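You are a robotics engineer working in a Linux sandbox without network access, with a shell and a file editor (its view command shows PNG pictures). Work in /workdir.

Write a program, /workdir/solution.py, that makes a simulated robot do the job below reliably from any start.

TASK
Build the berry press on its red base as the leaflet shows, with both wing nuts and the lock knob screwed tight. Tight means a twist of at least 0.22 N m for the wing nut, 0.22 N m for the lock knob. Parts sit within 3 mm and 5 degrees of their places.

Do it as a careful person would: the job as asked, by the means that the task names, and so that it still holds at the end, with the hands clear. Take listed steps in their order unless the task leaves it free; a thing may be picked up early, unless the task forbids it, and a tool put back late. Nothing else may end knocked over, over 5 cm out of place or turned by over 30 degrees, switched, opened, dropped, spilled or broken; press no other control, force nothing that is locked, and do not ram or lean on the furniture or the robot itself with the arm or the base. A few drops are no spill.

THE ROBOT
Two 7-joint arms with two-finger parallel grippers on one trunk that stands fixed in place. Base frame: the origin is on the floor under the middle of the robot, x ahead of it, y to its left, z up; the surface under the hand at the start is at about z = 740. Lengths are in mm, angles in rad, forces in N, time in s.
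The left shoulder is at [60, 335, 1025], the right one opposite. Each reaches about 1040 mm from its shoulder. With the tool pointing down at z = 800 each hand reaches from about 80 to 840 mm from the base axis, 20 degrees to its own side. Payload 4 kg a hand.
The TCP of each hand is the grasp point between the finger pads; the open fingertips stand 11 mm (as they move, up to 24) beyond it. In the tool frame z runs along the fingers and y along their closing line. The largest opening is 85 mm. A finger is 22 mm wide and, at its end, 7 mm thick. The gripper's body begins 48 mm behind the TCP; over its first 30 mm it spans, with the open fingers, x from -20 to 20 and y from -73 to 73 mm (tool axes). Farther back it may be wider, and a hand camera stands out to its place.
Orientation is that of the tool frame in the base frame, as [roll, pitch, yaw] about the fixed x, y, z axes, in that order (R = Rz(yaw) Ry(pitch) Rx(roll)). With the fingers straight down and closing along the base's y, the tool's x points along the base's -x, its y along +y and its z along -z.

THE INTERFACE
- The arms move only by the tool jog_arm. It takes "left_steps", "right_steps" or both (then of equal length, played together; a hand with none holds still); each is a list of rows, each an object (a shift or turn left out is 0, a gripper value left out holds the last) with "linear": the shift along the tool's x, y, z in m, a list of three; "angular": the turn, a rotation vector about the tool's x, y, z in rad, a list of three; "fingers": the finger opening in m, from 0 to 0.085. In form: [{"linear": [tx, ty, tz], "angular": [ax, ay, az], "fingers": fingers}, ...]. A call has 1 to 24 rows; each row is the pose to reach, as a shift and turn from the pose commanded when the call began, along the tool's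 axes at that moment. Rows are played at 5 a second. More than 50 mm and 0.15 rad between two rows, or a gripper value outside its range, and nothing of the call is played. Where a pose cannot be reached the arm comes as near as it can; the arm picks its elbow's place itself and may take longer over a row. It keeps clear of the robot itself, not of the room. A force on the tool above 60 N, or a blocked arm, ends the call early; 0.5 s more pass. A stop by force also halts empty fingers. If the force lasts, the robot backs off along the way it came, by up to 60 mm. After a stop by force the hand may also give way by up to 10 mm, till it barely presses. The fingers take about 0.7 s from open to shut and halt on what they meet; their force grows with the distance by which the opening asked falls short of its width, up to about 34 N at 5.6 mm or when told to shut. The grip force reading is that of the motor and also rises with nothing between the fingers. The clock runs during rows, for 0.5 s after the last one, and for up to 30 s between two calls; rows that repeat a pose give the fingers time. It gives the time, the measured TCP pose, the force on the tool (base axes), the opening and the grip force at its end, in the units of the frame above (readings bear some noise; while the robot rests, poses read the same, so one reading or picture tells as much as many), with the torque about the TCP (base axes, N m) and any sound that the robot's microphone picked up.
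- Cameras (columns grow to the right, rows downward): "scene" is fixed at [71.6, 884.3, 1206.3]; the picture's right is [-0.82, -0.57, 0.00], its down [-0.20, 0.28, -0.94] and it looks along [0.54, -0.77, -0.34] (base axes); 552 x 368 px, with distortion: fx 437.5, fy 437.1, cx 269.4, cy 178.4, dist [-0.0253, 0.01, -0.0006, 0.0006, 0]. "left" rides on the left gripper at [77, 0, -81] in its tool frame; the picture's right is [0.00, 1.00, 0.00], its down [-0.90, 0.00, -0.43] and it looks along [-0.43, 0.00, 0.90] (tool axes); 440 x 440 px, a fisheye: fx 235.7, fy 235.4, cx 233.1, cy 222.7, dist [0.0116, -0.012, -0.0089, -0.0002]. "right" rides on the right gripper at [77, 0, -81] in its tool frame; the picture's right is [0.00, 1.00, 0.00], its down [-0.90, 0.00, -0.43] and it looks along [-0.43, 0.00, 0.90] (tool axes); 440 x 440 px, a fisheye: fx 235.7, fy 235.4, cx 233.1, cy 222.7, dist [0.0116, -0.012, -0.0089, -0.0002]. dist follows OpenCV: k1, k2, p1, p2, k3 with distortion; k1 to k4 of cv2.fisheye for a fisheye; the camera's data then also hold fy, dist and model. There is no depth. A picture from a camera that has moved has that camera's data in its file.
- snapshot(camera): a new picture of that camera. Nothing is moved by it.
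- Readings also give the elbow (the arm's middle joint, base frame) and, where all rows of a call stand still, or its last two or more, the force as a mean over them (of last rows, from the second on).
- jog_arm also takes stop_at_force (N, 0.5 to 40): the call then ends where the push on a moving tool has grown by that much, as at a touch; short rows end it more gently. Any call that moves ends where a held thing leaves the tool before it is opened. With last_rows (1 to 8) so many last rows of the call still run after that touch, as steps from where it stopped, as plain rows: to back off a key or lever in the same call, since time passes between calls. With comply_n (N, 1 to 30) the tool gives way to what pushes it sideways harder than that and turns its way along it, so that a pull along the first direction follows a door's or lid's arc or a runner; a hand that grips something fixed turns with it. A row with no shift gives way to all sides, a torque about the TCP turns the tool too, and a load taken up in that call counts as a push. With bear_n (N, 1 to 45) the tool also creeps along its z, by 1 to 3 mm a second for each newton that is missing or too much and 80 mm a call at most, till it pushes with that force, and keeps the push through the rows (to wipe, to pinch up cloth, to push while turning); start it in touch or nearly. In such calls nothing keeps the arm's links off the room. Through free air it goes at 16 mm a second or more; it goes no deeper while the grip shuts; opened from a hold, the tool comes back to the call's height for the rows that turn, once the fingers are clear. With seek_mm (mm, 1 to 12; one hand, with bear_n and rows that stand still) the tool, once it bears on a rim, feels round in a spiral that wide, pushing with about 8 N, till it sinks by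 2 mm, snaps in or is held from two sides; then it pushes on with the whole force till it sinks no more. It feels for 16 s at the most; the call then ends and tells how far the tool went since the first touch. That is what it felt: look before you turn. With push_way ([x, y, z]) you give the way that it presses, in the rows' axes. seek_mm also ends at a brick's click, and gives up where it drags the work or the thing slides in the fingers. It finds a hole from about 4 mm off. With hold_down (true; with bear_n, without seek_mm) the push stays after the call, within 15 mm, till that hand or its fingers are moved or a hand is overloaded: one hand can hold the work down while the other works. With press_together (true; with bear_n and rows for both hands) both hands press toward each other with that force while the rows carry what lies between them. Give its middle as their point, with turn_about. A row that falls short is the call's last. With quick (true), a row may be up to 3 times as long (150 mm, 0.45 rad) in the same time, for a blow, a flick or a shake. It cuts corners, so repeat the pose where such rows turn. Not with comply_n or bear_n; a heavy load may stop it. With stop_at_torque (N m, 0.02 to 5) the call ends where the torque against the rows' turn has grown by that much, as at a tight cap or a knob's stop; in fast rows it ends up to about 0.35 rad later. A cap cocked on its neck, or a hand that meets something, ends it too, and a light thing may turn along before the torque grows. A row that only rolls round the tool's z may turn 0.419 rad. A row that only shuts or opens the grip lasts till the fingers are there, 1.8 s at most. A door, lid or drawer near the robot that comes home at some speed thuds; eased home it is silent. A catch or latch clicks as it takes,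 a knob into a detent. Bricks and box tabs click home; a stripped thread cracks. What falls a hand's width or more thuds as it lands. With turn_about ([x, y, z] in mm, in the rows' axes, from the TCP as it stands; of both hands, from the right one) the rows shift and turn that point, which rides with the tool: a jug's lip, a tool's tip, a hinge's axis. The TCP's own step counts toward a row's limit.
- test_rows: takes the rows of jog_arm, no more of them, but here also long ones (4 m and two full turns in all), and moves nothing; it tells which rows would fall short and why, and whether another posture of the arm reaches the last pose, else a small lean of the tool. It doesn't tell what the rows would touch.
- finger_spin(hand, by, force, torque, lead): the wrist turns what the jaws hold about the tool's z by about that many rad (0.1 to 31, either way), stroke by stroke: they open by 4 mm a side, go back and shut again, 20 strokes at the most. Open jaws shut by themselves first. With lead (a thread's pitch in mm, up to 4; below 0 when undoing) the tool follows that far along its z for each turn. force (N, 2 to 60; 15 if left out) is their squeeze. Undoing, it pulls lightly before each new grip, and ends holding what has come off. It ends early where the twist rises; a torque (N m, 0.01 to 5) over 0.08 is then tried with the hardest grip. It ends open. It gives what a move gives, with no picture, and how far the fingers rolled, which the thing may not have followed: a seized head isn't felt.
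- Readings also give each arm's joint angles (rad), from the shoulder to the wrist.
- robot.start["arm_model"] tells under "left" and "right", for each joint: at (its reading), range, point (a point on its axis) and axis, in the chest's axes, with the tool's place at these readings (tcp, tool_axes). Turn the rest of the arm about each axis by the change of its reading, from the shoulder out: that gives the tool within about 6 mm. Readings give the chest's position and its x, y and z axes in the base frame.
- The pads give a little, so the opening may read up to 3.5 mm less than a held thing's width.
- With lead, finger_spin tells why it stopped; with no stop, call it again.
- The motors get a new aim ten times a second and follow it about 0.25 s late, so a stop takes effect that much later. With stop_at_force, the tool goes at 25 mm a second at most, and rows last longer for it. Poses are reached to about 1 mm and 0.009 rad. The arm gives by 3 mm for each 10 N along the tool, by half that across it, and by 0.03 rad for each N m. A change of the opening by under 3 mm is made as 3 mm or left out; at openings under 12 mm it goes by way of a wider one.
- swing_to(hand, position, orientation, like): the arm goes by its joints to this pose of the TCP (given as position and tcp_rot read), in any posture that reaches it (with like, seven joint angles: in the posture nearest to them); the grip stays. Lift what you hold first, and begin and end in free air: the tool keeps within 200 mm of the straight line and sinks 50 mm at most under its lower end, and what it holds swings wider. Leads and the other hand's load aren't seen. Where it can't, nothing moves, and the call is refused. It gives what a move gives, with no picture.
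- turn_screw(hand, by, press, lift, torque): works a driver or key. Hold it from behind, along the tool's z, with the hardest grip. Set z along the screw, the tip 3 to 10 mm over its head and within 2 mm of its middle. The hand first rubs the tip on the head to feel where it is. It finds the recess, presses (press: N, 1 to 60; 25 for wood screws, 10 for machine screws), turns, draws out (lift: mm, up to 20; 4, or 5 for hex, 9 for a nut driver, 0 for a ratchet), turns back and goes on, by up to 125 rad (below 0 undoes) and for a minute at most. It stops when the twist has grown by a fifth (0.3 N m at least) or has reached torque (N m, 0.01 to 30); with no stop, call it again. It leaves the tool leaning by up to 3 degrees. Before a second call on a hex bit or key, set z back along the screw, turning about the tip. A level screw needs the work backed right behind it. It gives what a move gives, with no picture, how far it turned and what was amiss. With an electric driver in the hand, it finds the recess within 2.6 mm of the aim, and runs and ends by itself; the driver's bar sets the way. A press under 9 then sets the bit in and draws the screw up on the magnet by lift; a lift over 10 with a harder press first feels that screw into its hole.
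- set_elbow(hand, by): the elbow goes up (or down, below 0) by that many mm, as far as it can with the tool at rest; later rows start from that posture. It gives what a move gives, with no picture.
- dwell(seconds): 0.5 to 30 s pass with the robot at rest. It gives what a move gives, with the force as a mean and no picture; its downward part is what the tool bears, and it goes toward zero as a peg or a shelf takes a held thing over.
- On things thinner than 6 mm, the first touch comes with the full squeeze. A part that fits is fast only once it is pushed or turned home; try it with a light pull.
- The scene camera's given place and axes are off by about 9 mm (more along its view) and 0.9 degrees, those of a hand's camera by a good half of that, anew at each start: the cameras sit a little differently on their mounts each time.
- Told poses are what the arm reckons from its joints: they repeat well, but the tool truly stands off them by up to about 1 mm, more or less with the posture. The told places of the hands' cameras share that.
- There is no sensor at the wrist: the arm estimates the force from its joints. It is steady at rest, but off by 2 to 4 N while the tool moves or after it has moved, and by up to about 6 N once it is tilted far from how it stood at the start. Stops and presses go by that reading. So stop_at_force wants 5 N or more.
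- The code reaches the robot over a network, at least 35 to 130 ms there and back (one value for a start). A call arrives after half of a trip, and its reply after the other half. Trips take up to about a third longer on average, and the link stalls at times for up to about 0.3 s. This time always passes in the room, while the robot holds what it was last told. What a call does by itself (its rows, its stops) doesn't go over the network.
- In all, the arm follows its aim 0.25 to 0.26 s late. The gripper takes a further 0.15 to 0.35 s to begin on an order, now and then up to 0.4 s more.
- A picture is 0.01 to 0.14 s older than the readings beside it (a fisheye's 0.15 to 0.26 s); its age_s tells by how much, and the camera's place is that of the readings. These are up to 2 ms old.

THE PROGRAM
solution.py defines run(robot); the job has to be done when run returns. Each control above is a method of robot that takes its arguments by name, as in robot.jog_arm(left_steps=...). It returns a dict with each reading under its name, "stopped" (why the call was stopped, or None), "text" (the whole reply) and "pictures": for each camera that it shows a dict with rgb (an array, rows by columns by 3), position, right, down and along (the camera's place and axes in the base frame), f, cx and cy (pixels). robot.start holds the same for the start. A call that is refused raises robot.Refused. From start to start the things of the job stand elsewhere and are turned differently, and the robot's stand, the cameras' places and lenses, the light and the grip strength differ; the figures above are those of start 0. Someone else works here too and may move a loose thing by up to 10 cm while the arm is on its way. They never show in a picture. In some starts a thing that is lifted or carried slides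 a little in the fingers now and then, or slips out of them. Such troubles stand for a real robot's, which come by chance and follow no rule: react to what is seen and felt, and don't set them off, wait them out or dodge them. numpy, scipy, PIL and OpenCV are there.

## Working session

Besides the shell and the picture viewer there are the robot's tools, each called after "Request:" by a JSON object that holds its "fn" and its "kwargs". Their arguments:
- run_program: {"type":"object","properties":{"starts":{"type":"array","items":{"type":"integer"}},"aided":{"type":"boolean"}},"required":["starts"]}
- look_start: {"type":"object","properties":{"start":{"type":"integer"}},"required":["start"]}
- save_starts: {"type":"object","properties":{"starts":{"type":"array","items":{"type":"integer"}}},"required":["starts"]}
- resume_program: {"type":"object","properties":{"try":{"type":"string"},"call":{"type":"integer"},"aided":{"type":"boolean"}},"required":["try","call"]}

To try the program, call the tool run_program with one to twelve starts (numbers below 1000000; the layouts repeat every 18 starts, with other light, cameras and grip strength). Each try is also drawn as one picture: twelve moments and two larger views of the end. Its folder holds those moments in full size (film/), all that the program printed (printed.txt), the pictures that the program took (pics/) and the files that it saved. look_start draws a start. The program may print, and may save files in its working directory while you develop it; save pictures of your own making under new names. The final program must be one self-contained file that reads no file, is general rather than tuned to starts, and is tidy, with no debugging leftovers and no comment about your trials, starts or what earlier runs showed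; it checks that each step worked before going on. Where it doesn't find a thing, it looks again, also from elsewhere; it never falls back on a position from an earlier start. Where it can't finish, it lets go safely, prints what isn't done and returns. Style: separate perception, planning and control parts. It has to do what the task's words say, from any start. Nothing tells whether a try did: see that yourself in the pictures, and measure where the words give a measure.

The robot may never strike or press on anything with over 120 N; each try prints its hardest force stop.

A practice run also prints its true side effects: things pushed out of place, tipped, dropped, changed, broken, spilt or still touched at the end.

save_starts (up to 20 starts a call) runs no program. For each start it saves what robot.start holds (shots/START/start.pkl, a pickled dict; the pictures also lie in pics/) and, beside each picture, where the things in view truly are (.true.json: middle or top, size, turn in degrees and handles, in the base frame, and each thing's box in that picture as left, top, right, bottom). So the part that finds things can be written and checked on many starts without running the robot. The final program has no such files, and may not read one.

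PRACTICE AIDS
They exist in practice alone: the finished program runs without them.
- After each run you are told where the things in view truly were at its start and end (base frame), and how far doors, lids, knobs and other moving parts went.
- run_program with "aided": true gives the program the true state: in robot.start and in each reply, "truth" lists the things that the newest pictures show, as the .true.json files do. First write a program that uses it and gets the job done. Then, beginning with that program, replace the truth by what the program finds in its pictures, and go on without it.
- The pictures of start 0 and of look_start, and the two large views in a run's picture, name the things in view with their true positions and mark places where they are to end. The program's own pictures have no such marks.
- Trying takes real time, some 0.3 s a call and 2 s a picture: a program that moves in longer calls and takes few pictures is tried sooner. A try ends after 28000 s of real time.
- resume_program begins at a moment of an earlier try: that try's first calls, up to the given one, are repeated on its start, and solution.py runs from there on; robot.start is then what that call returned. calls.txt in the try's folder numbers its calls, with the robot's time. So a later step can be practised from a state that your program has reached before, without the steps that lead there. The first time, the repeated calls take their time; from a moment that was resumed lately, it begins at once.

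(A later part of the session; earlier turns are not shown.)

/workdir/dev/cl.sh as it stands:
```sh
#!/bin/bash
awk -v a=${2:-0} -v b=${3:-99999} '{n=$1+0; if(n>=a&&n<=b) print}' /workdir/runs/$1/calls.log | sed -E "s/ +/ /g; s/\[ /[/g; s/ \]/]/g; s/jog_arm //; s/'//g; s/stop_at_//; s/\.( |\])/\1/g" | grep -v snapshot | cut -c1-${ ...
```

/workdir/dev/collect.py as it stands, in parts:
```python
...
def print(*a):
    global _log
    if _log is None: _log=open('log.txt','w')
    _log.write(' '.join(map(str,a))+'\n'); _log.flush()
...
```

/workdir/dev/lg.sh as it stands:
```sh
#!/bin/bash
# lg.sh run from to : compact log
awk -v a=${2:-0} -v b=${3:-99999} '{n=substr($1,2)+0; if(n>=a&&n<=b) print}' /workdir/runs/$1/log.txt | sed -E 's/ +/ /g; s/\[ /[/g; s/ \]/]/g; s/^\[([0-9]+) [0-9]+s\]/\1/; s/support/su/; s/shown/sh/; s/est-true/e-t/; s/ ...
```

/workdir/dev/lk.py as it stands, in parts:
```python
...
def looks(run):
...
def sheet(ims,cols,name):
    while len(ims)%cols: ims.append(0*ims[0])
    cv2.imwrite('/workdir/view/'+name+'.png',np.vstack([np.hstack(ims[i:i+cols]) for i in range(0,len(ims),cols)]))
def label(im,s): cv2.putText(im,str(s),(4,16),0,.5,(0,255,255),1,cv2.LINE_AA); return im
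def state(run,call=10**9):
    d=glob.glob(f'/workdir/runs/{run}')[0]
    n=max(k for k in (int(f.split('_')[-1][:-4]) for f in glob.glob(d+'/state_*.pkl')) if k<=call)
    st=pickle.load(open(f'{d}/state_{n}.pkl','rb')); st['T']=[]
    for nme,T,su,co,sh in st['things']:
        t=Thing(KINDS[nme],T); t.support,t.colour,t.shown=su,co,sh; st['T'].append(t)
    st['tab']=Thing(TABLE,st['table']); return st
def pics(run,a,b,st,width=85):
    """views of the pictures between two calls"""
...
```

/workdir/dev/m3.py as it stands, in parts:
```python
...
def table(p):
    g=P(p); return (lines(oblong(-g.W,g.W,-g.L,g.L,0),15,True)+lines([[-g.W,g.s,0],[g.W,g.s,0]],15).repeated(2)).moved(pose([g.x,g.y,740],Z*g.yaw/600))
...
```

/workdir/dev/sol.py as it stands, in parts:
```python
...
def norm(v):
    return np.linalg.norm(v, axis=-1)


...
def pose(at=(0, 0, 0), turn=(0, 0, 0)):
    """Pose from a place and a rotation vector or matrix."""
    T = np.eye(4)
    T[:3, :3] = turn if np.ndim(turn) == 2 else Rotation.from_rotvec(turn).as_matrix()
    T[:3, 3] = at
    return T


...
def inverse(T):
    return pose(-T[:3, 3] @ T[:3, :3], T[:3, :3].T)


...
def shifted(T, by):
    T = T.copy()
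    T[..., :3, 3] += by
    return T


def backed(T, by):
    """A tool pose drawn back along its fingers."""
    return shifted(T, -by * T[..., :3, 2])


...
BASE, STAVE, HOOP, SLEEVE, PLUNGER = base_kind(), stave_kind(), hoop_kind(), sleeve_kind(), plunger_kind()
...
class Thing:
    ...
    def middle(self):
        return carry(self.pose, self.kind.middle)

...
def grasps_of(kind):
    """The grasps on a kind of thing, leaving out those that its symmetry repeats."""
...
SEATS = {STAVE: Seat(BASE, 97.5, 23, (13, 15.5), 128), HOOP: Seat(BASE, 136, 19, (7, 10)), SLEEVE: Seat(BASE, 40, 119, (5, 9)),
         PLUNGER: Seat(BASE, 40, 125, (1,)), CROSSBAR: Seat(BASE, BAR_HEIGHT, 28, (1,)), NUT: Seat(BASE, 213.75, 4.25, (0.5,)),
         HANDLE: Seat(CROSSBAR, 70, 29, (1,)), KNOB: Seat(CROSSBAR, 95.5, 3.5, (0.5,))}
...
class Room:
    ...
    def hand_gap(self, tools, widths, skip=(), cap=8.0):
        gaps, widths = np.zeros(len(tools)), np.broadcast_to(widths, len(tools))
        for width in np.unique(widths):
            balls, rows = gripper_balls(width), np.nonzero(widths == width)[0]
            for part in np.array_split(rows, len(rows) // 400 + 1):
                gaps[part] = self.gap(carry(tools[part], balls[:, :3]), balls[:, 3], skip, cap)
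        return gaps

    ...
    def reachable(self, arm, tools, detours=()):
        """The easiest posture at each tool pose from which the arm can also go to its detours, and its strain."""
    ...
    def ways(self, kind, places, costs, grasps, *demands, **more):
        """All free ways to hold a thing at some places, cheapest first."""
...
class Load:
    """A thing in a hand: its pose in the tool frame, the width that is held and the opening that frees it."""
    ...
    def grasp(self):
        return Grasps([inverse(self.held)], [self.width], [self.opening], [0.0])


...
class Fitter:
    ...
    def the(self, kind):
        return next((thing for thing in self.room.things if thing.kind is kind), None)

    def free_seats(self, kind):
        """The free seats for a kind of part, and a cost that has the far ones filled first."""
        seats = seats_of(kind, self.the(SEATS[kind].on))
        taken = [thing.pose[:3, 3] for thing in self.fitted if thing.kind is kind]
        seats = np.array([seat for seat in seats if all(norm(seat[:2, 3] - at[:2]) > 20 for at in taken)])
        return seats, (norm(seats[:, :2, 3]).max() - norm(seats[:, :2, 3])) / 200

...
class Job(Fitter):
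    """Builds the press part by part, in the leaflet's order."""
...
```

```bash
cd /workdir; cat src/c_perception.py | sed -n 330,651p
```

```text
            high = np.minimum(np.maximum(edge, 1.5 * edge - 0.5 * eye[:2]), eye[:2] + 2 * eye[2])
            if (high - low).min() > 10:
                self.flats.append(Flat(view, window, cell, low, high, table, known))

    def gather(self, images, height):
        """The mean of the views' images at a height over the table, and how well that is seen."""
        size = 2 * (self.reach + self.border) + 1
        total = sum(flat.lifted(image, height, size) for flat, image in zip(self.flats, images))
        return cv2.split(total / (total[..., -1:] + 0.1))

    def edges(self, height):
        height = 3 * round(height / 3)
        if height not in self.layers:
            self.layers[height] = self.gather([flat.edges for flat in self.flats], height)
        return self.layers[height]

    def add(self, total, layer, offset, share):
        x, y = round(offset[0] / self.cell) + self.border, round(offset[1] / self.cell) + self.border
        cv2.scaleAdd(layer[y:y + total.shape[0], x:x + total.shape[1]], share, total, total)

    def search(self, kind, rests, count):
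        """The best guesses for a thing of this kind that lies in one of the given ways."""
        if not self.flats:
            return []
        tints = kind.tint and [flat.tint(kind.tint) - 0.4 for flat in self.flats]
        tint_at = functools.lru_cache(None)(lambda height: self.gather(tints, height)[0])
        guesses = []
        for rest in rests:
            points, angles = top_lines(kind, rest)
            tinted = kind.tinted(rest)
            best = np.full(tuple(2 * self.reach[::-1] + 1), -1, np.float32)
            best_yaw = np.zeros_like(best)
            for yaw in yaws_of(kind, rest, 1.6 * self.cell):
                spin, score = pose(turn=Z * yaw), np.zeros_like(best)
                for k, (point, angle) in enumerate(zip(carry(spin, points).tolist(), angles + 2 * yaw)):
                    cos, sin, shown = self.edges(point[2])
                    self.add(score, cos, point, np.cos(angle) / len(points))
                    self.add(score, sin, point, np.sin(angle) / len(points))
                    if k % 3 == 0:
                        self.add(score, shown, point, -0.6 / len(points))
                for point in carry(spin, tinted).tolist():
                    self.add(score, tint_at(6 * round(point[2] / 6 + 0.4)), point, 0.6 / len(tinted))
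                best_yaw[score > best] = yaw
                np.maximum(best, score, best)
            rows, columns = np.nonzero(best == cv2.dilate(best, np.ones((int(16 / self.cell) | 1,) * 2)))
            for rank, k in enumerate(np.argsort(-best[rows, columns])[:count]):
                at = (np.array([columns[k], rows[k]]) - self.reach) * self.cell
                T = self.window @ pose([*at, 0], Z * best_yaw[rows[k], columns[k]]) @ rest
                guesses.append((best[rows[k], columns[k]] + 0.2 * (rank == 0 and any(rest is r for r in kind.rests)), T))
        return [T for _, T in sorted(guesses, key=lambda guess: -guess[0])]


def top_lines(kind, rest, most=56):
    """Level lines of a lying thing that show from above: points and doubled angles of their normals."""
    shape = kind.shape.moved(rest)
    points, tangents = shape.outline(np.array([1.0, 2.0, 3000.0]))
    shown = np.mean([~shape.hides(points, eye) for eye in circle(150, 400, 6, 0.3)], axis=0)
    keep = np.nonzero((shown > 0.7) & (abs(tangents[:, 2]) < 0.6))[0]
    keep = np.random.RandomState(0).permutation(keep)[:most]
    return points[keep], 2 * np.arctan2(tangents[keep, 1], tangents[keep, 0]) + np.pi


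def yaws_of(kind, rest, step):
    """The turns on the table that look different, `step` mm apart at the thing's far end."""
    if kind.round and abs(rest[2, 2]) > 0.99:
        return [0.0]
    twice = any(np.allclose(HALF_TURN @ rest, rest @ twin, atol=0.1) for twin in kind.twins)
    span = np.pi if twice else 2 * np.pi
    far = min(norm(carry(rest, kind.corners)[:, :2]).max(), 90)
    return np.linspace(0, span, int(span * far / step) + 1, endpoint=False)


LEVEL = np.array([5, 5, 0.3, 0.005, 0.005, 0.1])
FLAT = np.array([5, 5, 0.002, 1e-5, 1e-5, 0.1])
LOOSE = np.array([5, 5, 6, 0.2, 0.2, 0.1])
CLOSE_WIDTHS = (4, 2.5, 1.5, 1, 0.7)


def nearest_views(views, point, most=5):
    """The nearest views that have the point in their frame."""
    views = [view for view in views if view.in_frame(view.project(point))]
    return sorted(views, key=lambda view: norm(view.eye - point))[:most]


def clashes(thing, others):
    """Whether the thing would stand inside the table or one of the others."""
    skin = carry(thing.pose, thing.kind.skin)
    if skin[:, 2].min() < TABLE_Z - 5:
        return True
    for other in others:
        if norm(other.middle - thing.middle) < other.kind.radius + thing.kind.radius:
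            deep = -7 if other.kind in (REST, LEAFLET) and thing.score > 0.52 else -3
            inner = (other.gap(np.vstack([skin, carry(thing.pose, thing.kind.core)])) < deep).sum()
            inner += (thing.gap(carry(other.pose, np.vstack([other.kind.skin, other.kind.core]))) < deep).sum()
            if inner > 3 or norm(other.middle - thing.middle) < 10 and other.kind is thing.kind:
                return True
    return False


def best_fit(kind, T, views, others, widths=(2.5, 1.5, 1, 0.7)):
    """Fit a guess, level as it is unless it clearly fits better when let loose."""
    thing = Thing(kind, T)
    views = nearest_views(views, thing.middle)
    thing.fit(views, LEVEL, others, widths)
    if kind.leans and len(views) > 1 and thing.score > 0.2:
        loose = Thing(kind, T).fit(views, LOOSE, others, widths[:1] + widths)
        if loose.score > thing.score + 0.02:
            thing = loose
    if kind is BASE and thing.score > 0.3:
        turns = [Thing(kind, thing.pose @ pose(turn=Z * k * np.pi / 4)).judge(views, others) for k in range(8)]
        thing = max(turns, key=lambda t: t.score).fit(views, LEVEL, others, widths[1:])
    thing.views = views
    return thing


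def reconsider(thing, others):
    """Try a doubtful fit in the poses that it is easily mistaken for."""
    first = thing
    for mistake in thing.kind.mistakes if 0.2 < thing.score < 0.56 and len(thing.views) > 1 else ():
        other = Thing(thing.kind, first.pose @ mistake).fit(first.views, LOOSE, others, CLOSE_WIDTHS)
        if other.score > thing.score + 0.02 and not clashes(other, others):
            other.views, thing = first.views, other
    return thing


def shake(thing, others, rounds):
    """Try to better a doubtful fit from disturbed poses."""
    random = np.random.RandomState(1)
    for _ in range(rounds):
        T = shifted(turned(thing.pose, random.randn(3) * 0.12, thing.middle), random.randn(3) * 4)
        other = Thing(thing.kind, T).fit(thing.views, LOOSE, others)
        if other.score > thing.score + 0.005 and not clashes(other, others):
            other.views, thing = thing.views, other
    return thing


def plausible(kind, T, table, others):
    """Whether a guess has its weight over the table and is not for the most part inside another thing."""
    core = carry(T, kind.core)
    on_table = (abs(carry(inverse(table.pose), core.mean(0))[:2]) < TABLE_HALF).all()
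    return on_table and not any((other.gap(core) < 0).mean() > 0.3 for other in others)


def least_score(thing):
    """The score from which a fit is believed. It is higher where no colour backs it, and for staves,
    for which wood grain and wooden holders are easily taken."""
    return 0.42 if thing.kind is STAVE or not len(thing.kind.tinted(thing.pose)) else 0.3


def find_things(views, window, half, cell, wanted, table, known):
    """Search a window of the table for so many things of each kind as `wanted` says."""
    found = []
    for least, leaning in ((0.56, False), (0.52, True), (0, True)):
        missing = {kind: count - sum(t.kind is kind for t in found) for kind, count in wanted.items()}
        if not any(missing.values()):
            break
        evidence = Evidence(views, window, half, cell, table, known + found)
        fits = []
        for kind, count in missing.items():
            if count:
                guesses = evidence.search(kind, kind.rests + leaning * kind.leans, count + 3)
                guesses = [T for T in guesses if plausible(kind, T, table, known + found)]
                tried = [best_fit(kind, T, views, known + found) for T in guesses[:count + 1 + len(kind.rests) + 9 * leaning]]
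                tried.sort(key=lambda t: -t.score)
                fits += [reconsider(t, known + found) if leaning and k < count + 2 else t for k, t in enumerate(tried)]
        for thing in sorted(fits, key=lambda t: -t.score):
            if missing[thing.kind] and thing.shown > 0.1 and plausible(thing.kind, thing.pose, table, known + found):
                if leaning and thing.kind.leans and 0.35 < thing.score < 0.62 and len(thing.views) > 1:
                    thing = shake(thing, known + found, 6)
                if thing.score > max(least, least_score(thing)) and not clashes(thing, known + found):
                    found.append(thing)
                    missing[thing.kind] -= 1
    return found


def find_leaflet(views, table):
    evidence = Evidence(views, table.pose, TABLE_HALF - [100, 250], 5.0, table, border=270)
    fits = [Thing(LEAFLET, T).fit(views, LEVEL * [4, 4, 9, 4, 4, 1], widths=(6, 4, 3, 2, 1))
            for T in evidence.search(LEAFLET, LEAFLET.rests, 5)]
    return max(fits, key=lambda thing: thing.score)


def find_rest(bar, views, table, others):
    """The crossbar's rest, where the bar lies on it and hides most of it."""
    views = nearest_views(views, bar.middle)
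    evidence = Evidence(views, pose([*bar.middle[:2], TABLE_Z]), (60, 60), 2.0, table, others)
    fits = [best_fit(REST, T, views, others) for T in evidence.search(REST, REST.rests, 8)]
    return sorted(fits, key=lambda thing: thing.score)[-1:]


def guess_table(pictures):
    """The table's rough pose, from where the pictures show light wood and the red strips at its ends."""
    cell = 8.0
    x, y = np.meshgrid(np.arange(-500, 1500, cell), np.arange(-1500, 1500, cell))
    plane = np.dstack([x, y, 0 * x + TABLE_Z])
    votes = 0
    for picture in pictures:
        view = View(picture, told_pose(picture))
        hue, depth, light = cv2.split(cv2.cvtColor(cv2.GaussianBlur(view.rgb, (0, 0), 0.8), cv2.COLOR_RGB2HSV))
        warm = (hue > 11) & (hue < 28) & (depth > 43) & (light > 40)
        masks = np.dstack([warm & (light > 0.72 * np.percentile(light[warm], 92)),
                           ((hue < 7) | (hue > 167)) & (depth > 63), light > 0]) & (light > 45)[..., None]
        if view.fisheye:
            masks[290:] = False
        ahead = (plane - view.eye) @ view.camera[:3, 2:3] > 0
        votes = votes + view.sample(masks.astype(np.float32), view.project(plane)) * ahead
    wood, red, seen = cv2.split(votes)
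    wood, red = (2 * wood - seen + red) / np.maximum(seen, 1), red / np.maximum(seen, 1)
    around = np.dstack(np.meshgrid(*[np.arange(-800, 801, cell)] * 2))

    def best_place(yaw):
        deep, wide = abs(around @ heading(yaw)[:2]), abs(around @ heading(yaw + np.pi / 2)[:2])
        top = (deep < 350) & (wide < 600)
        strips = top & (wide > 555)
        expected = 1.0 * (top & ~strips) - 0.7 * ((deep < 290) & (wide < 495)) - ((deep < 410) & (wide < 660) & ~top)
        score = sum(cv2.filter2D(image, -1, kernel.astype(np.float32), borderType=cv2.BORDER_CONSTANT)
                    for image, kernel in ((wood, expected), (red, 4 * strips)))
        return score.max(), yaw, plane.reshape(-1, 3)[score.argmax()].tolist()

    yaw = max(map(best_place, np.radians(np.arange(-88, 90, 4))))[1]
    _, yaw, at = max(map(best_place, yaw + np.radians(np.arange(-3, 3.1, 0.5))))
    return Thing(TABLE, pose(at, Z * yaw))


def level_poses(thing):
    """The poses in which a thing can rest on the bare table where it is, and how far off each is (mm)."""
    kind = thing.kind
    for rest, twin in itertools.product(kind.rests, kind.twins):
        up = thing.pose[:3, :3] @ (rest @ twin)[2, :3]
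        T = turned(thing.pose, unit(np.cross(up, Z)) * np.arccos(np.clip(up[2], -1, 1)), thing.middle)
        T = shifted(T, Z * (TABLE_Z - carry(T, kind.corners)[:, 2].min()))
        if abs(T[2, :3] @ (rest @ twin)[2, :3]) > 0.99:
            yield T, norm(carry(T, kind.corners) - carry(thing.pose, kind.corners)).max()


def laid_level(thing):
    return min(level_poses(thing), key=lambda pair: pair[1])


def settle(thing, others):
    """Lay a thing level, unless it shows clearly that it leans on something."""
    T, off = laid_level(thing)
    if off < 2.5 or not thing.kind.leans:
        thing.pose = T if thing.kind is not LEAFLET else thing.pose
    elif off < 12 and thing.views:
        level = Thing(thing.kind, T).fit(thing.views, FLAT, others)
        propped = any(other.gap(carry(thing.pose, thing.kind.skin), 0, 3).min() < 3 for other in others)
        if level.score > thing.judge(thing.views, others).score - (0.01 if propped else 0.08) and not clashes(level, others):
            thing.pose = laid_level(level)[0]


def refit(thing, views, others):
    """A fresh fit of a thing in closer views; it keeps its tilt and height if it lies level, unless it has clearly rolled."""
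    fresh = Thing(thing.kind, thing.pose).fit(views, FLAT, others, CLOSE_WIDTHS)
    rolled = [Thing(NUT, T).fit(views, FLAT, others, CLOSE_WIDTHS) for T, off in level_poses(thing) if thing.kind is NUT and 3 < off < 20]
    fresh = max([fit for fit in rolled if fit.support > fresh.support + 0.03] or [fresh], key=lambda fit: fit.support)
    fresh.views = views + thing.views[:3]
    if laid_level(thing)[1] > 0.5:
        both = Thing(thing.kind, thing.pose).fit(fresh.views, LOOSE, others, CLOSE_WIDTHS).judge(views, others)
        if both.score > fresh.score - 0.03:
            both.views, fresh = fresh.views, both
    return fresh


def fit_standing(kind, T, views, others):
    """Fit a part of the press that was last known at T, but may have been nudged along the table."""
    best = Thing(kind, T).fit(views, [2, 2, 0.6, 0.002, 0.002, 0.01], others, CLOSE_WIDTHS[1:])
    if best.support < 0.5 and best.shown > 0.12:
        fits = [Thing(kind, shifted(T, by)).fit(views, LEVEL, others, CLOSE_WIDTHS) for by in (*circle(6, 0, 4), *circle(14, 0, 8))]
        best = max([fit for fit in fits if fit.support > max(best.support + 0.12, 0.5)] or [best], key=lambda fit: fit.support)
    return best


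def most_likely(kind, T, views, others, steady, loose, guesses, axes=np.eye(3), pinch=None):
    """Fit a thing that ought to be at T, give or take `steady`. Another pose has to fit clearly better,
    the more so the farther it takes the thing from where it is pinched."""
    views = [view.wary(6) for view in views]
    best = Thing(kind, T).fit(views, steady, others, CLOSE_WIDTHS[2:], axes)
    needed = best.support + 0.08
    for guess in [T, *guesses]:
        if best.support < 0.72:
            other = Thing(kind, guess).fit(views, loose, others, CLOSE_WIDTHS, axes)
            slid = 0 if pinch is None else norm(carry(other.pose @ inverse(T), pinch) - pinch)
            merit = other.support - 0.012 * max(slid - 5, 0)
            if merit > needed and other.shown > 0.3:
                best, needed = other, merit + 0.02
    best.views = views
    return best


def fit_in_hand(kind, T, tool, pinch, view, others, doubt):
    """Fit a held thing that was last known at T; it may have slid, or swung about the pinched spot.
    The knob's tilt does not show from above, and its weight has no lever."""
    steady = doubt * np.array([1, 0.6, 1, 0.008, 0.008, 0.008])
    loose = np.array([3, 0.6, 3, 0.03, 0.1, 0.03]) * np.repeat([1, {KNOB: 0.05, NUT: 3}.get(kind, 1)], 3)
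    swings = (0,) if kind is KNOB else (0, 0.15, -0.15, 0.35, -0.35, 0.6, -0.6)
    guesses = [shifted(turned(T, swing * tool[:3, 1], pinch), -Z * slide) for swing in swings for slide in (0, 6)]
    return most_likely(kind, T, [view], others, steady, loose, guesses[1:], tool[:3, :3], pinch)


def fit_on_seat(kind, T, views, others):
    """Fit a part that ought to sit at T, but may have stuck higher up, aslant or beside its seat."""
    middle, spin = carry(T, kind.middle), 0.25 if kind is NUT else 0.02
    guesses = [shifted(T, Z * up) for up in (4, 8, 13, 19)]
    guesses += [shifted(turned(T, 0.12 * axis, middle), Z * 0.1 * kind.radius) for axis in (T[:3, 0], -T[:3, 0], T[:3, 1], -T[:3, 1])]
    guesses += [shifted(T, T[:3, 0] * out + Z * up) for out in (-16, -9, 9, 16) for up in (6, 15) if kind is STAVE]
    guesses += [T @ pose(turn=Z * k * np.pi / 8) for k in range(1, 8) if kind is NUT]
    return most_likely(kind, T, views, others, [1, 1, 0.8, 0.008, 0.008, spin], [3, 3, 4, 0.08, 0.08, spin + 0.1], guesses)


def fit_on_thread(kind, T, sink, views, others):
    """Fit a nut or knob that was put on at T, however far it has been screwed down since."""
    guesses = [shifted(T, -Z * sink * share) @ pose(turn=Z * k * np.pi / 8) for k in range(1 if kind.round else 8) for share in (0, 0.5, 1)]
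    fits = [Thing(kind, guess).fit(views, [1, 1, 2, 0.008, 0.008, 0.2], others, CLOSE_WIDTHS[1:]) for guess in guesses]
    return max(fits, key=lambda fit: fit.score)


def misfit(kind, T, wanted):
    """How far a part at T is from its seat, as a share of what counts as seated. The seat holds it
    sideways once it is down, so its height tells most."""
    turn = turn_between(wanted, T) * [1, 1, not (kind.round or kind is NUT)]
    return max(norm((carry(T, kind.middle) - carry(wanted, kind.middle)) / [5.5, 5.5, 2.8]), norm(turn) / 0.07)
```

```bash
cd /workdir/dev; python3 - <<'E'
from lk import *
L=[l for l in looks('018_start3054') if l['call']<=60]
ims=[]
import glob
st=state('018_start3054',60)
vs=pics('018_start3054',50,69,st)
for v in vs: ims.append(label(v.rgb[...,::-1].copy(),v.n))
sheet(ims,2,'a')
for l in L: print(l['call'],[ (t['centre'].round(1),t['yaw']) for t in l['truth'] if 'stave' in t['name'] and norm(t['centre']-[712,212,746])<90])
E
sed -n 1,330p ../src/c_perception.py | grep -n "def \|^class " | head -50; grep -n "3054" /dev/null; ls ../runs/018_start3054 | head -30
```

```text
22:def told_pose(picture):
27:def tint_of(name, channels):
42:class View:
45:    def __init__(self, picture, camera, grippers=()):
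53:    def wary(self, margin):
60:    def channels(self):
63:    def project(self, points):
77:    def in_frame(self, pixels):
82:    def sees(self, points, others=()):
94:    def sample(image, pixels, how=cv2.INTER_LINEAR):
98:    def colours(self, pixels, how=cv2.INTER_LINEAR):
101:    def balance(self, table):
112:    def edges_near(self, points, tangents, reach):
127:    def slopes(self, points, normal):
133:def settle_on_edges(jacobian, offsets, weights, width, prior, pull):
146:def calibrate_mount(pictures):
155:    def view(error):
175:def camera_pose(picture, tool, mount):
180:class Thing:
183:    def __init__(self, kind, T):
189:    def middle(self):
193:    def score(self):
196:    def hides(self, points, eye):
206:    def gap(self, points, radii=0.0, cap=1.0):
216:    def lines_in(self, view, others):
225:    def fit(self, views, spread, others=(), widths=(2.5, 1.5, 1, 0.7), axes=np.eye(3)):
249:    def judge(self, views, others=()):
267:class Flat:
271:    def __init__(self, view, window, cell, low, high, table, known):
296:    def cast(self, points):
301:    def tint(self, name):
310:    def lifted(self, image, height, size):
319:class Evidence:
322:    def __init__(self, views, window, half, cell, table, known=(), border=130):
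calls.log
calls.txt
film
film.png
log.txt
looks.pkl
pics
printed.txt
solution.py
state_104.pkl
state_139.pkl
state_175.pkl
state_244.pkl
state_280.pkl
state_348.pkl
state_434.pkl
state_49.pklTraceback (most recent call last):
  File "<stdin>", line 9, in <module>
TypeError: unsupported operand type(s) for -: 'list' and 'list'
```

View /workdir/view/a.png

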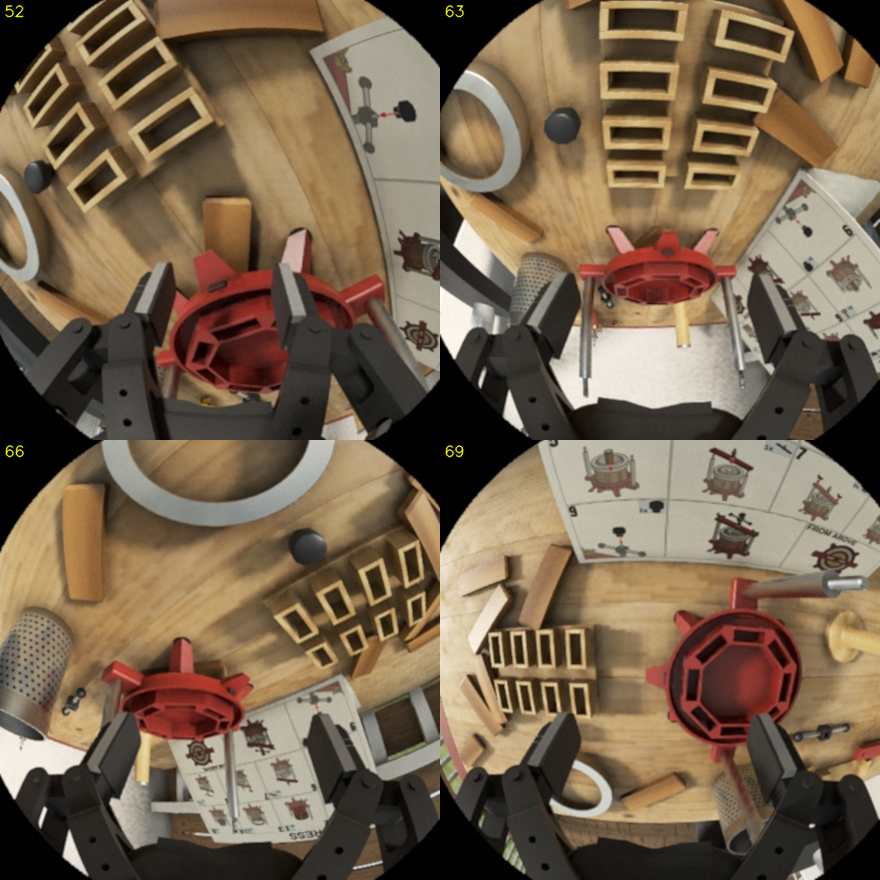

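```bash
cd /workdir/dev; cat > q1.py <<'E'
from lk import *
import warnings; warnings.simplefilter('ignore')
np.set_printoptions(precision=1,suppress=True,linewidth=200)
run='018_start3047'; st=state(run,700)
class R:
    start=st['start']
    class Refused(Exception): pass
J=Job(R()); J.room.table.pose=st['table']
L=[l for l in looks(run) if l['call'] in (704,708,682)]
for l in L:
    print(l['call'], l['load'] and l['load'][2])
l=L[-1]
J.room.things=l['things']; base=J.the(BASE)
J.fitted.extend(t for t in J.room.things if t.kind is STAVE and t.middle[2]>830)
print(len(J.fitted), base.pose[:3,3])
seats,c=J.free_seats(STAVE); print(seats[:,:3,3])
places,costs,rise=SEATS[STAVE].places(seats,c)
arm=J.arms[0]; arm.parked=False
for l in L:
    load=Load(STAVE,l['load'][1],12,22)
    G=inverse(load.held); print('grasp',G[:3,3],G[:3,2].round(2).tolist())
    w=J.room.ways(STAVE,places,costs,load.grasp,rise,[arm]); print('ways',w.cost)
    for tw in STAVE.twins:
        tool=places[0]@tw@G
        if tool[2,2]<0.1:
            print('  gap',J.room.hand_gap(np.array([tool,tool,backed(tool,25),backed(tool,50),backed(tool,75)]),[12,22,22,22,22]), 'reach',J.room.reachable(arm,tool[None],[backed(tool,75)[None],shifted(tool,rise*Z)[None]])[1])
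g=grasps_of(STAVE); w=J.room.ways(STAVE,places,costs,g,rise,[arm],margin=2.5)
for k in range(min(8,len(w))): print(w.cost[k].round(2),w.width[k],g.poses[w.grasp[k]][:3,3],g.poses[w.grasp[k]][:3,2].round(2).tolist(),w.place[k])
E
python3 q1.py
```

```text
682 12
704 12
708 12
7 [575.1 -28.  740. ]
[[613.4 -70.2 837.5]]
grasp [ 0.8 -5.2 54.5] [-0.01, 0.51, -0.86]
ways []
  gap [7.2 7.1 8.  8.  8. ] reach [inf]
  gap [3.5 3.5 8.  8.  8. ] reach [inf]
grasp [ 0.  -5.2 55.1] [-0.0, 0.5, -0.87]
ways [1.5]
  gap [7.2 7.5 8.  8.  8. ] reach [1.3]
  gap [4.4 4.4 8.  8.  8. ] reach [inf]
grasp [ 0.7 -6.2 54.7] [-0.0, 0.5, -0.87]
ways []
  gap [8. 8. 8. 8. 8.] reach [inf]
  gap [4.1 4.1 8.  8.  8. ] reach [inf]
1.56 36 [ 3.   0.  71.9] [-0.17, 0.0, -0.98] 0
1.68 12 [ 0.  -5.2 55.1] [0.0, 0.5, -0.87] 0
1.79 12 [ 0.  -6.7 54. ] [0.0, 0.64, -0.77] 0
1.8 36 [ 3.   0.  71.9] [-0.17, 0.0, -0.98] 0
1.93 36 [ 3.   0.  71.9] [-0.17, 0.0, -0.98] 0
1.98 12 [  0.  -10.6  58.6] [0.0, 0.64, -0.77] 0
2.13 36 [ 5.9  0.  71.1] [-0.34, 0.0, -0.94] 1
2.17 36 [ 3.   0.  71.9] [-0.17, 0.0, -0.98] 0
```

```bash
cd /workdir; for r in 3046 3057 3076 3074; do echo == $r; grep -n -B3 -A4 MISHAP runs/018_start$r/log.txt | sed -E 's/ +/ /g; s/\[ /[/g; s/ \]/]/g; s/^[0-9]+[-:]\[([0-9]+) [0-9]+s\]/\1/; s/support/su/; s/shown/sh/; s/est-true/e-t/; s/\.( |\])/\1/g' | grep -v "STATE\|on seat" | cut -c1-150; done; dev/lg.sh 018_start3047 506 545; dev/lg.sh 018_start3047 149 172
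```

```text
== 3046
46 SHOVE stave at [754.9 40.9 746] left tilt 34 slide [49 -118.3 0] to [796 -20.6 746]
50 confirm moved 0.3 turn 0.0 e-t [-0.3 0.2 0] tilt 90/90 yaw -109/-72
57 SEARCH NEAR [796 -20.6 746]
65 MISHAP halted on the way (None)
65 missing {}
65 HEMMED stave [753.8 -10.1 746]
65 SHOVE stave at [753.8 -10.1 746] left tilt 49 slide [58 0 0] to [792.5 -25.7 746]
70 confirm moved 0.9 turn 0.3 e-t [-0 0.8 0] tilt 90/90 yaw -46/146
--
451 FETCH hoop at [502.3 182.6 751.5] right tilt 0 w 19 cost 0.8 direct True moves 2 [0 0 3]
456 confirm moved 1.0 turn 0.0 e-t [-0.4 -0.2 0.5] tilt 0/0 yaw 0/-89
459 MISHAP something is in the way at the hoop
460 SEARCH NEAR [501.6 181.8 751.5]
469 missing {}
469 FETCH hoop at [491.4 127.6 751.5] right tilt 0 w 19 cost 0.2 direct True moves 2 [0 0 3]
474 confirm moved 0.7 turn 0.0 e-t [-0.2 -0.3 0.5] tilt 0/0 yaw -0/-88
== 3057
884 SET DOWN
889 in hand su 0.69 sh 0.98 moved [-0 0.1 0] turn [-0 -0 0] e-t [1.3 0.6 0.1] tilt 90/90 yaw 120/-60
891 release at [520.5 220.7 749] tool tilt 16 F [-0.9 -1.5 3.4]
897 MISHAP the wing nut is not where it was
899 SEARCH NEAR [520.5 220.9 749.2]
908 missing {}
908 FETCH wing nut at [518.2 222.3 749.3] left tilt 0 w 42.0 cost 4.5 direct True moves 2 [0 0 3]
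912 confirm moved 0.8 turn 0.7 e-t [1.6 1.1 0.3] tilt 90/90 yaw -60/-60
918 MISHAP the grasp of the wing nut failed
920 SEARCH NEAR [518.6 223.1 749.3]
929 missing {}
929 FETCH wing nut at [542.8 258.2 752.3] left tilt 24 w 43.6 cost 0.9 direct True moves 2 [0 0 3]
933 confirm moved 0.5 turn 0.6 e-t [1.1 0.6 0.3] tilt 0/0 yaw 151/151
== 3076
570 confirm moved 3.0 turn 0.4 e-t [-0.4 0.5 0.2] tilt 90/90 yaw 120/-61
570 FETCH wing nut at [138.6 771.5 749.2] left tilt 0 w 43.6 cost 3.6 direct True moves 2 [0 0 3]
575 confirm moved 1.1 turn 20.7 e-t [-0.4 -0.6 0.3] tilt 90/90 yaw 119/-61
575 MISHAP the wing nut needs another grasp
575 FETCH wing nut at [138.6 770.4 749.3] left tilt 0 w 42.0 cost 4.6 direct True moves 2 [0 0 3]
579 confirm moved 0.2 turn 0.1 e-t [-0.6 -0.7 0.3] tilt 90/90 yaw 119/-61
586 MISHAP the grasp of the wing nut failed
588 SEARCH NEAR [138.4 770.3 749.3]
597 missing {}
597 FETCH wing nut at [162.1 783.4 752.3] left tilt 0 w 43.6 cost 0.1 direct True moves 2 [0 0 3]
605 confirm moved 0.9 turn 0.1 e-t [-0.8 0.4 0.2] tilt 0/0 yaw 30/30
--
793 confirm moved 3.0 turn 20.6 e-t [0.3 -0.7 0.3] tilt 90/90 yaw 151/-30
793 FETCH wing nut at [138.3 770.3 749.3] left tilt 0 w 42.0 cost 4.7 direct True moves 2 [0 0 3]
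797 confirm moved 0.1 turn 1.1 e-t [0.2 -0.6 0.3] tilt 90/90 yaw 150/-30
804 MISHAP the grasp of the wing nut failed
806 SEARCH NEAR [138.2 770.4 749.3]
818 missing {}
818 FETCH wing nut at [153.1 771.8 749.3] left tilt 0 w 42.0 cost 5.0 direct True moves 2 [0 0 3]
822 confirm moved 1.0 turn 0.3 e-t [-0.7 1.3 0.3] tilt 90/90 yaw -6/-6
829 MISHAP the grasp of the wing nut failed
831 SEARCH NEAR [152.3 772.3 749.3]
840 missing {}
840 FETCH wing nut at [154.5 794.6 752.3] left tilt 0 w 43.6 cost 0.1 direct True moves 2 [0 0 3]
844 confirm moved 1.0 turn 0.3 e-t [0.3 0.2 0.2] tilt 0/0 yaw 87/87
== 3074
542 FETCH crossbar at [383.5 -270.7 755] left tilt 10 w 24 cost 4.8 direct True moves 2 [0 0 3]
548 confirm moved 0.6 turn 0.2 e-t [-0.1 -0.2 -0] tilt 90/90 yaw -87/93
554 MISHAP the grasp of the crossbar failed
556 SEARCH NEAR [383.9 -271.2 755]
565 missing {}
565 FETCH crossbar at [383.2 -271.4 755] left tilt 10 w 24 cost 4.2 direct True moves 2 [0 0 3]
569 confirm moved 0.9 turn 0.0 e-t [-0.3 0.3 -0] tilt 90/90 yaw -87/93
--
883 FETCH lock knob at [661.4 341.8 753.8] left tilt 24 w 29 cost 1.2 direct True moves 2 [0 0 3]
888 confirm moved 0.7 turn 0.0 no truth
898 in hand su 0.62 sh 0.88 moved [0.2 0.4 0] turn [0.3 -0.5 -0.1] no truth
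899 MISHAP halted on the way (stopped in row 5 (left hand): the held thing left the tool; the commanded pose is now the measured one)
900 SEARCH NEAR [662.7 338.1 997.2]
909 missing {}
909 FETCH lock knob at [651.1 333.2 752.9] left tilt 40 w 29 cost 1.0 direct True moves 2 [0 0 3]
913 confirm moved 1.6 turn 1.0 no truth
506 on seat su 0.65 sh 0.84 views 1 misfit 0.25 moved [-0.5 0.3 0.6] e-t [0.3 -0.5 1.1] tilt 0/0 yaw 43/42
506 STATE stave cpu 134
506 FETCH stave at [699.3 172.9 746] left tilt 30 w 36 cost 3.8 direct False moves 2 [0 0 3]
510 confirm moved 0.9 turn 0.2 e-t [0.8 -0.8 0] tilt 90/90 yaw 17/40
520 in hand su 0.66 sh 0.59 moved [0.1 0.6 -1.5] turn [0.3 0.1 -0.5] e-t [0.3 -0.6 0.5] tilt 90/90 yaw 12/-99
520 SET DOWN
524 in hand su 0.79 sh 0.64 moved [-1.4 0 2.6] turn [-0.1 2.1 0.2] e-t [0.3 2.2 1.2] tilt 2/180 yaw -90/90
526 release at [571.2 495.9 798.1] tool tilt 62 F [0.9 2.3 1.6]
532 MISHAP the stave is not where it was
534 SEARCH NEAR [571.9 495.4 797.5]
543 missing {}
543 FETCH stave at [502.7 367.8 746] left tilt 20 w 36 cost 3.6 direct False moves 2 [0 0 3]
149 missing {}
149 HEMMED stave [649 -64.4 746]
149 FETCH stave at [649 -64.4 746] right tilt 0 w 36 cost 1.7 direct None moves 15 [21 7 18]
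153 confirm moved 0.4 turn 0.5 e-t [-0.3 -0.3 0] tilt 90/90 yaw -169/41
160 MISHAP the stave did not come up
163 SEARCH NEAR [677.8 -57.9 759.2]
172 missing {}
172 FETCH stave at [746.9 -101.9 746] right tilt 10 w 36 cost 1.0 direct True moves 2 [0 0 3]
```

```bash
cd /workdir; dev/cl.sh 018_start3047 520 533 150; dev/cl.sh 018_start3076 579 587 150;  dev/cl.sh 018_start3076 797 805 150; dev/cl.sh 018_start3057 884 919 150; dev/cl.sh 018_start3074 548 555 150; dev/cl.sh 018_start3047 153 163 150
```

```text
520 896.4 dwell {seconds: 0.5} 
521 901.6 l 20 p[573.3 474.9 832.8] F[1 1.3 -1.3] M[-0.06, 0.42, 0.34] w36.0/38.1 q7 0.702 
522 902.6 dwell {seconds: 0.5} 
524 903.7 dwell {seconds: 0.5} 
525 905.1 {force: 9} l 2 p[572.4 471.3 814.2] F[1 3.7 -2.4] M[-0.07, 0.31, 0.51] w36.0/37.8 q7 0.665 
526 906.8 {force: 6} l 6 p[571.9 472.5 806.7] F[0.9 2.3 1.6] M[-0.13, 0.31, 0.62] w36.0/37.8 q7 0.653 
527 908.2 l 2 p[572.4 472.4 805.6] F[2.2 2.2 -0.1] M[-0.35, 0.42, 0.64] w50.4/1.4 q7 0.651 
528 909.7 {force: 15} l 4 p[573.1 451.4 816.9] F[0.5 2.2 -2.7] M[0.19, 0.22, 0.18] w50.4/1.4 q7 0.668 
529 910.7 l 2 p[572.7 406.4 840.8] F[1.8 1.2 -3] M[0.13, 0.53, 0.67] w50.4/1.8 q7 0.703 
530 911.7 dwell {seconds: 0.5} 
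532 912.9 dwell {seconds: 0.5} 
533 914.3 {force: 20} l 3 p[573.3 388.5 850.3] F[1.2 0.8 -2.8] M[0.12, 0.47, 0.38] w50.4/0.9 q7 0.719 
579 878.8 dwell {seconds: 0.5} 
580 879.7 l 1 p[132.1 766.4 808] F[-1.1 -0.1 -0.1] M[-0.06, -0.06, 0.22] w54.0/0.1 q7 0.291 
581 881.8 {force: 12} l 1 p[130.5 766.4 769.4] F[-0.3 -1.8 0.5] M[0.09, 0.14, 0.07] w54.0/0.1 q7 0.265 
582 883.0 {force: 12} l 3 p[131.8 766.3 762.7] F[-0.8 -0.9 -0.1] M[-0.12, 0.12, -0.06] w54.0/0.1 q7 0.218 
583 883.7 l 1 p[130.3 766.3 761.6] F[1.1 -0.4 1.7] M[-0.2, 0.38, -0.13] w54.0/0.0 q7 0.227 
584 885.8 l 2 p[131.5 766.6 764.1] F[2.2 -0.7 4.8] M[-0.2, 0.39, -0.17] w3.6/34.1 q7 0.229 
585 886.7 l 2 p[131.4 766.6 764.1] F[2.2 -0.7 5] M[-0.23, 0.38, -0.17] w3.6/33.9 q7 0.229 
586 888.7 l 2 p[131.5 766.3 764.4] F[0.9 -0.5 -1] M[-0.18, 0.36, -0.15] w53.5/0.0 q7 0.23 
587 890.1 {force: 20} l 3 p[130.2 766.3 781.9] F[-0.2 0.6 -1] M[-0.24, -0.03, -0.16] w53.5/0.1 q7 0.258 
797 1264.0 dwell {seconds: 0.5} 
798 1264.9 l 1 p[133.2 763.2 807.3] F[0.5 -0.7 -1.1] M[0.08, 0.2, 0.04] w53.5/0.1 q7 0.803 
799 1267.0 {force: 12} l 1 p[134.9 763.1 769.5] F[-1 -0.1 0.5] M[-0.03, -0.11, -0.04] w53.5/0.1 q7 0.848 
800 1268.1 {force: 12} l 3 p[134.2 763.2 763.1] F[0.2 -1.8 1.4] M[0.29, 0.06, -0.03] w53.5/0.1 q7 0.841 
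801 1268.9 l 1 p[133.9 763.1 761.9] F[0.4 -1.9 0.5] M[0.26, 0.04, -0.02] w53.5/0.1 q7 0.843 
802 1271.0 l 2 p[133.9 764.2 764.6] F[-0.2 -0.5 6] M[-0.07, -0.1, -0.08] w12.0/38.8 q7 0.85 
803 1272.0 l 2 p[133.9 764.2 764.6] F[-0.3 -0.4 6] M[-0.11, -0.1, -0.09] w12.0/38.4 q7 0.85 
804 1274.0 l 2 p[133.9 764 764.7] F[-0.5 -0.2 -0.1] M[-0.05, -0.05, -0.05] w54.0/0.2 q7 0.846 
805 1275.3 {force: 20} l 3 p[133.7 763.2 782] F[-0.3 0.6 -2.2] M[-0.2, -0.04, -0.28] w54.0/0.0 q7 0.827 
884 1601.2 dwell {seconds: 0.5} 
885 1605.0 l 13 p[650.3 165.7 1025.4] F[-1 0.1 0.6] M[0.22, -0.18, -0.05] w44.2/35.8 q7 1.592 
886 1607.9 l 12 p[513.9 217.2 792.1] F[1 -0.7 1.9] M[0.08, 0.02, -0.14] w44.2/35.8 q7 2.503 
887 1609.0 dwell {seconds: 0.5} 
889 1610.1 dwell {seconds: 0.5} 
890 1611.8 {force: 9} l 2 p[514.4 216.5 775.5] F[-0.7 -1.3 1.2] M[0.53, -0.2, -0.02] w44.2/36.2 q7 2.505 
891 1613.7 {force: 6} l 7 p[514 216.3 766.6] F[-0.9 -1.5 3.4] M[0.34, -0.27, 0.01] w44.2/36.1 q7 2.503 
892 1615.1 l 2 p[513.9 216.1 765.8] F[0.1 -1.9 1.6] M[0.34, -0.05, 0.02] w53.1/0.0 q7 2.503 
893 1616.6 {force: 15} l 4 p[519.6 220 789] F[0.8 -1.1 0.2] M[0.27, -0.01, -0.25] w53.1/0.1 q7 2.501 
894 1617.6 l 2 p[531.3 227.4 838.7] F[0.5 -1.3 0.6] M[0.26, -0.01, -0.25] w53.1/0.1 q7 2.494 
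895 1618.6 dwell {seconds: 0.5} 
897 1619.8 dwell {seconds: 0.5} 
898 1621.2 {force: 20} l 3 p[536.3 230.7 857.8] F[-0.5 -1.9 1.4] M[0.17, -0.18, -0.24] w53.1/0.0 q7 2.508 
899 1622.2 l 2 p[546.5 236.7 901.4] F[-1.1 -1.5 -0.6] M[0.24, 0.04, -0.33] w53.1/0.0 q7 2.501 
900 1623.4 l 3 p[492.7 232.3 953.1] F[0.5 1.1 1] M[0.13, 0.12, -0.2] w85.1/0.1 q7 2.382 
901 1624.5 dwell {seconds: 0.5} 
903 1628.0 l 14 p[476.1 408.4 839.4] F[-0.6 -2.1 1.2] M[0.39, 0.25, 0.29] w85.1/0.0 q7 2.485 
904 1629.1 dwell {seconds: 0.5} 
906 1631.4 l 8 p[595.4 312.7 921.2] F[0.7 -0.6 1.5] M[0.15, 0.21, -0.09] w85.1/0.0 q7 1.098 
907 1632.5 dwell {seconds: 0.5} 
909 1640.4 l 17 p[511.2 217.9 838.5] F[-0.3 -1.4 2.2] M[0.4, -0.08, -0.09] w54.4/0.1 q7 2.323 
910 1641.4 dwell {seconds: 0.5} 
912 1642.5 dwell {seconds: 0.5} 
913 1643.4 l 1 p[512.2 219.4 807.6] F[0.5 -1 1.6] M[0.15, 0.18, -0.02] w54.4/0.1 q7 2.297 
914 1645.5 {force: 12} l 1 p[510.8 218.9 769.4] F[1.1 0 1.6] M[-0.02, 0.22, 0.03] w54.4/0.1 q7 2.3 
915 1646.6 {force: 12} l 3 p[511.4 218.9 762.6] F[0.6 -1.4 1] M[0.36, 0.14, 0.04] w54.4/0.1 q7 2.304 
916 1647.4 l 1 p[511.5 219.1 761.5] F[1.8 -0.4 1.2] M[0.26, 0.27, 0.05] w54.4/0.0 q7 2.304 
917 1649.5 l 2 p[512.3 219.5 764.6] F[-1.1 0.7 8.3] M[0.24, -0.12, -0.11] w0.0/28.6 q7 2.302 
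918 1651.7 l 2 p[512.5 219.6 764.5] F[-0.2 -0.8 1.9] M[0.3, -0.07, -0.1] w54.7/0.0 q7 2.302 
919 1653.1 {force: 20} l 3 p[511.1 218.8 782.3] F[2.1 -2.2 -0.5] M[0.43, 0.29, -0.38] w54.7/0.0 q7 2.3 
548 841.0 dwell {seconds: 0.5} 
549 841.9 l 1 p[376.7 -271.9 814.9] F[2.4 -2.4 0.4] M[0.23, 0.42, 0.08] w36.4/0.0 q7 1.702 
550 844.1 {force: 12} l 1 p[383.6 -271.3 775.2] F[3.1 0.5 2] M[-0.23, 0.51, 0.11] w36.4/0.1 q7 1.691 
551 845.1 {force: 12} l 2 p[385.8 -270.9 770.1] F[1.2 -1.2 2.4] M[0.01, 0.24, 0.1] w36.4/0.1 q7 1.688 
552 846.5 l 2 p[385.8 -271 770.5] F[1.1 -1 3.7] M[0.13, 0.24, 0.11] w27.7/36.6 q7 1.688 
553 847.4 l 2 p[385.6 -270.9 770.5] F[1.1 -1.5 2.3] M[-0.03, 0.24, 0.03] w27.7/36.9 q7 1.688 
554 848.7 l 2 p[385.6 -271 770.5] F[1.1 -1.1 2.3] M[-0.02, 0.24, 0.07] w36.7/0.1 q7 1.688 
555 850.0 {force: 20} l 3 p[381.6 -271.3 790.2] F[0.3 -2.2 0.6] M[0.34, 0.03, -0.13] w36.7/0.0 q7 1.691 
153 295.6 dwell {seconds: 0.5} 
154 296.6 r 1 p[698.5 -89.5 811.4] F[-1.5 -0.4 0.2] M[0.22, -0.17, -0.19] w50.4/0.0 q7 -0.606 
155 298.8 {force: 12} r 1 p[700.4 -89.8 771.7] F[-1.6 0.2 2] M[0.01, -0.26, 0.06] w50.4/0.0 q7 -0.606 
156 299.7 {force: 12} r 2 p[699.7 -89.9 765.6] F[-1.9 -0.4 -0.3] M[0.09, -0.2, 0.01] w50.4/0.0 q7 -0.604 
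157 301.3 r 2 p[699.8 -90 765.6] F[-2.1 -0.4 -0.1] M[0.07, -0.22, 0.01] w36.0/37.6 q7 -0.604 
158 302.2 r 2 p[699.8 -90 765.6] F[-1.9 -0.3 -0.2] M[0.06, -0.21, 0.0] w36.0/37.5 q7 -0.604 
159 304.4 {force: 25} r 23 p[712.6 -102.9 779.3] F[-0.7 -0.2 -1.1] M[-0.14, -0.15, -0.14] w0.0/30.6 q7 -1.023 stopped in row 9 (right hand): the held 
160 306.0 dwell {seconds: 1} 
161 307.6 dwell {seconds: 1} 
162 308.9 {force: 20} r 3 p[712.6 -103.1 799.5] F[-1 0.2 0.1] M[0.16, -0.21, -0.19] w0.0/30.6 q7 -1.028 
163 310.6 r 2 p[712.7 -101.9 844.3] F[-1.6 -0.7 -0.4] M[0.09, -0.35, -0.16] w0.0/30.6 q7 -1.054 
```

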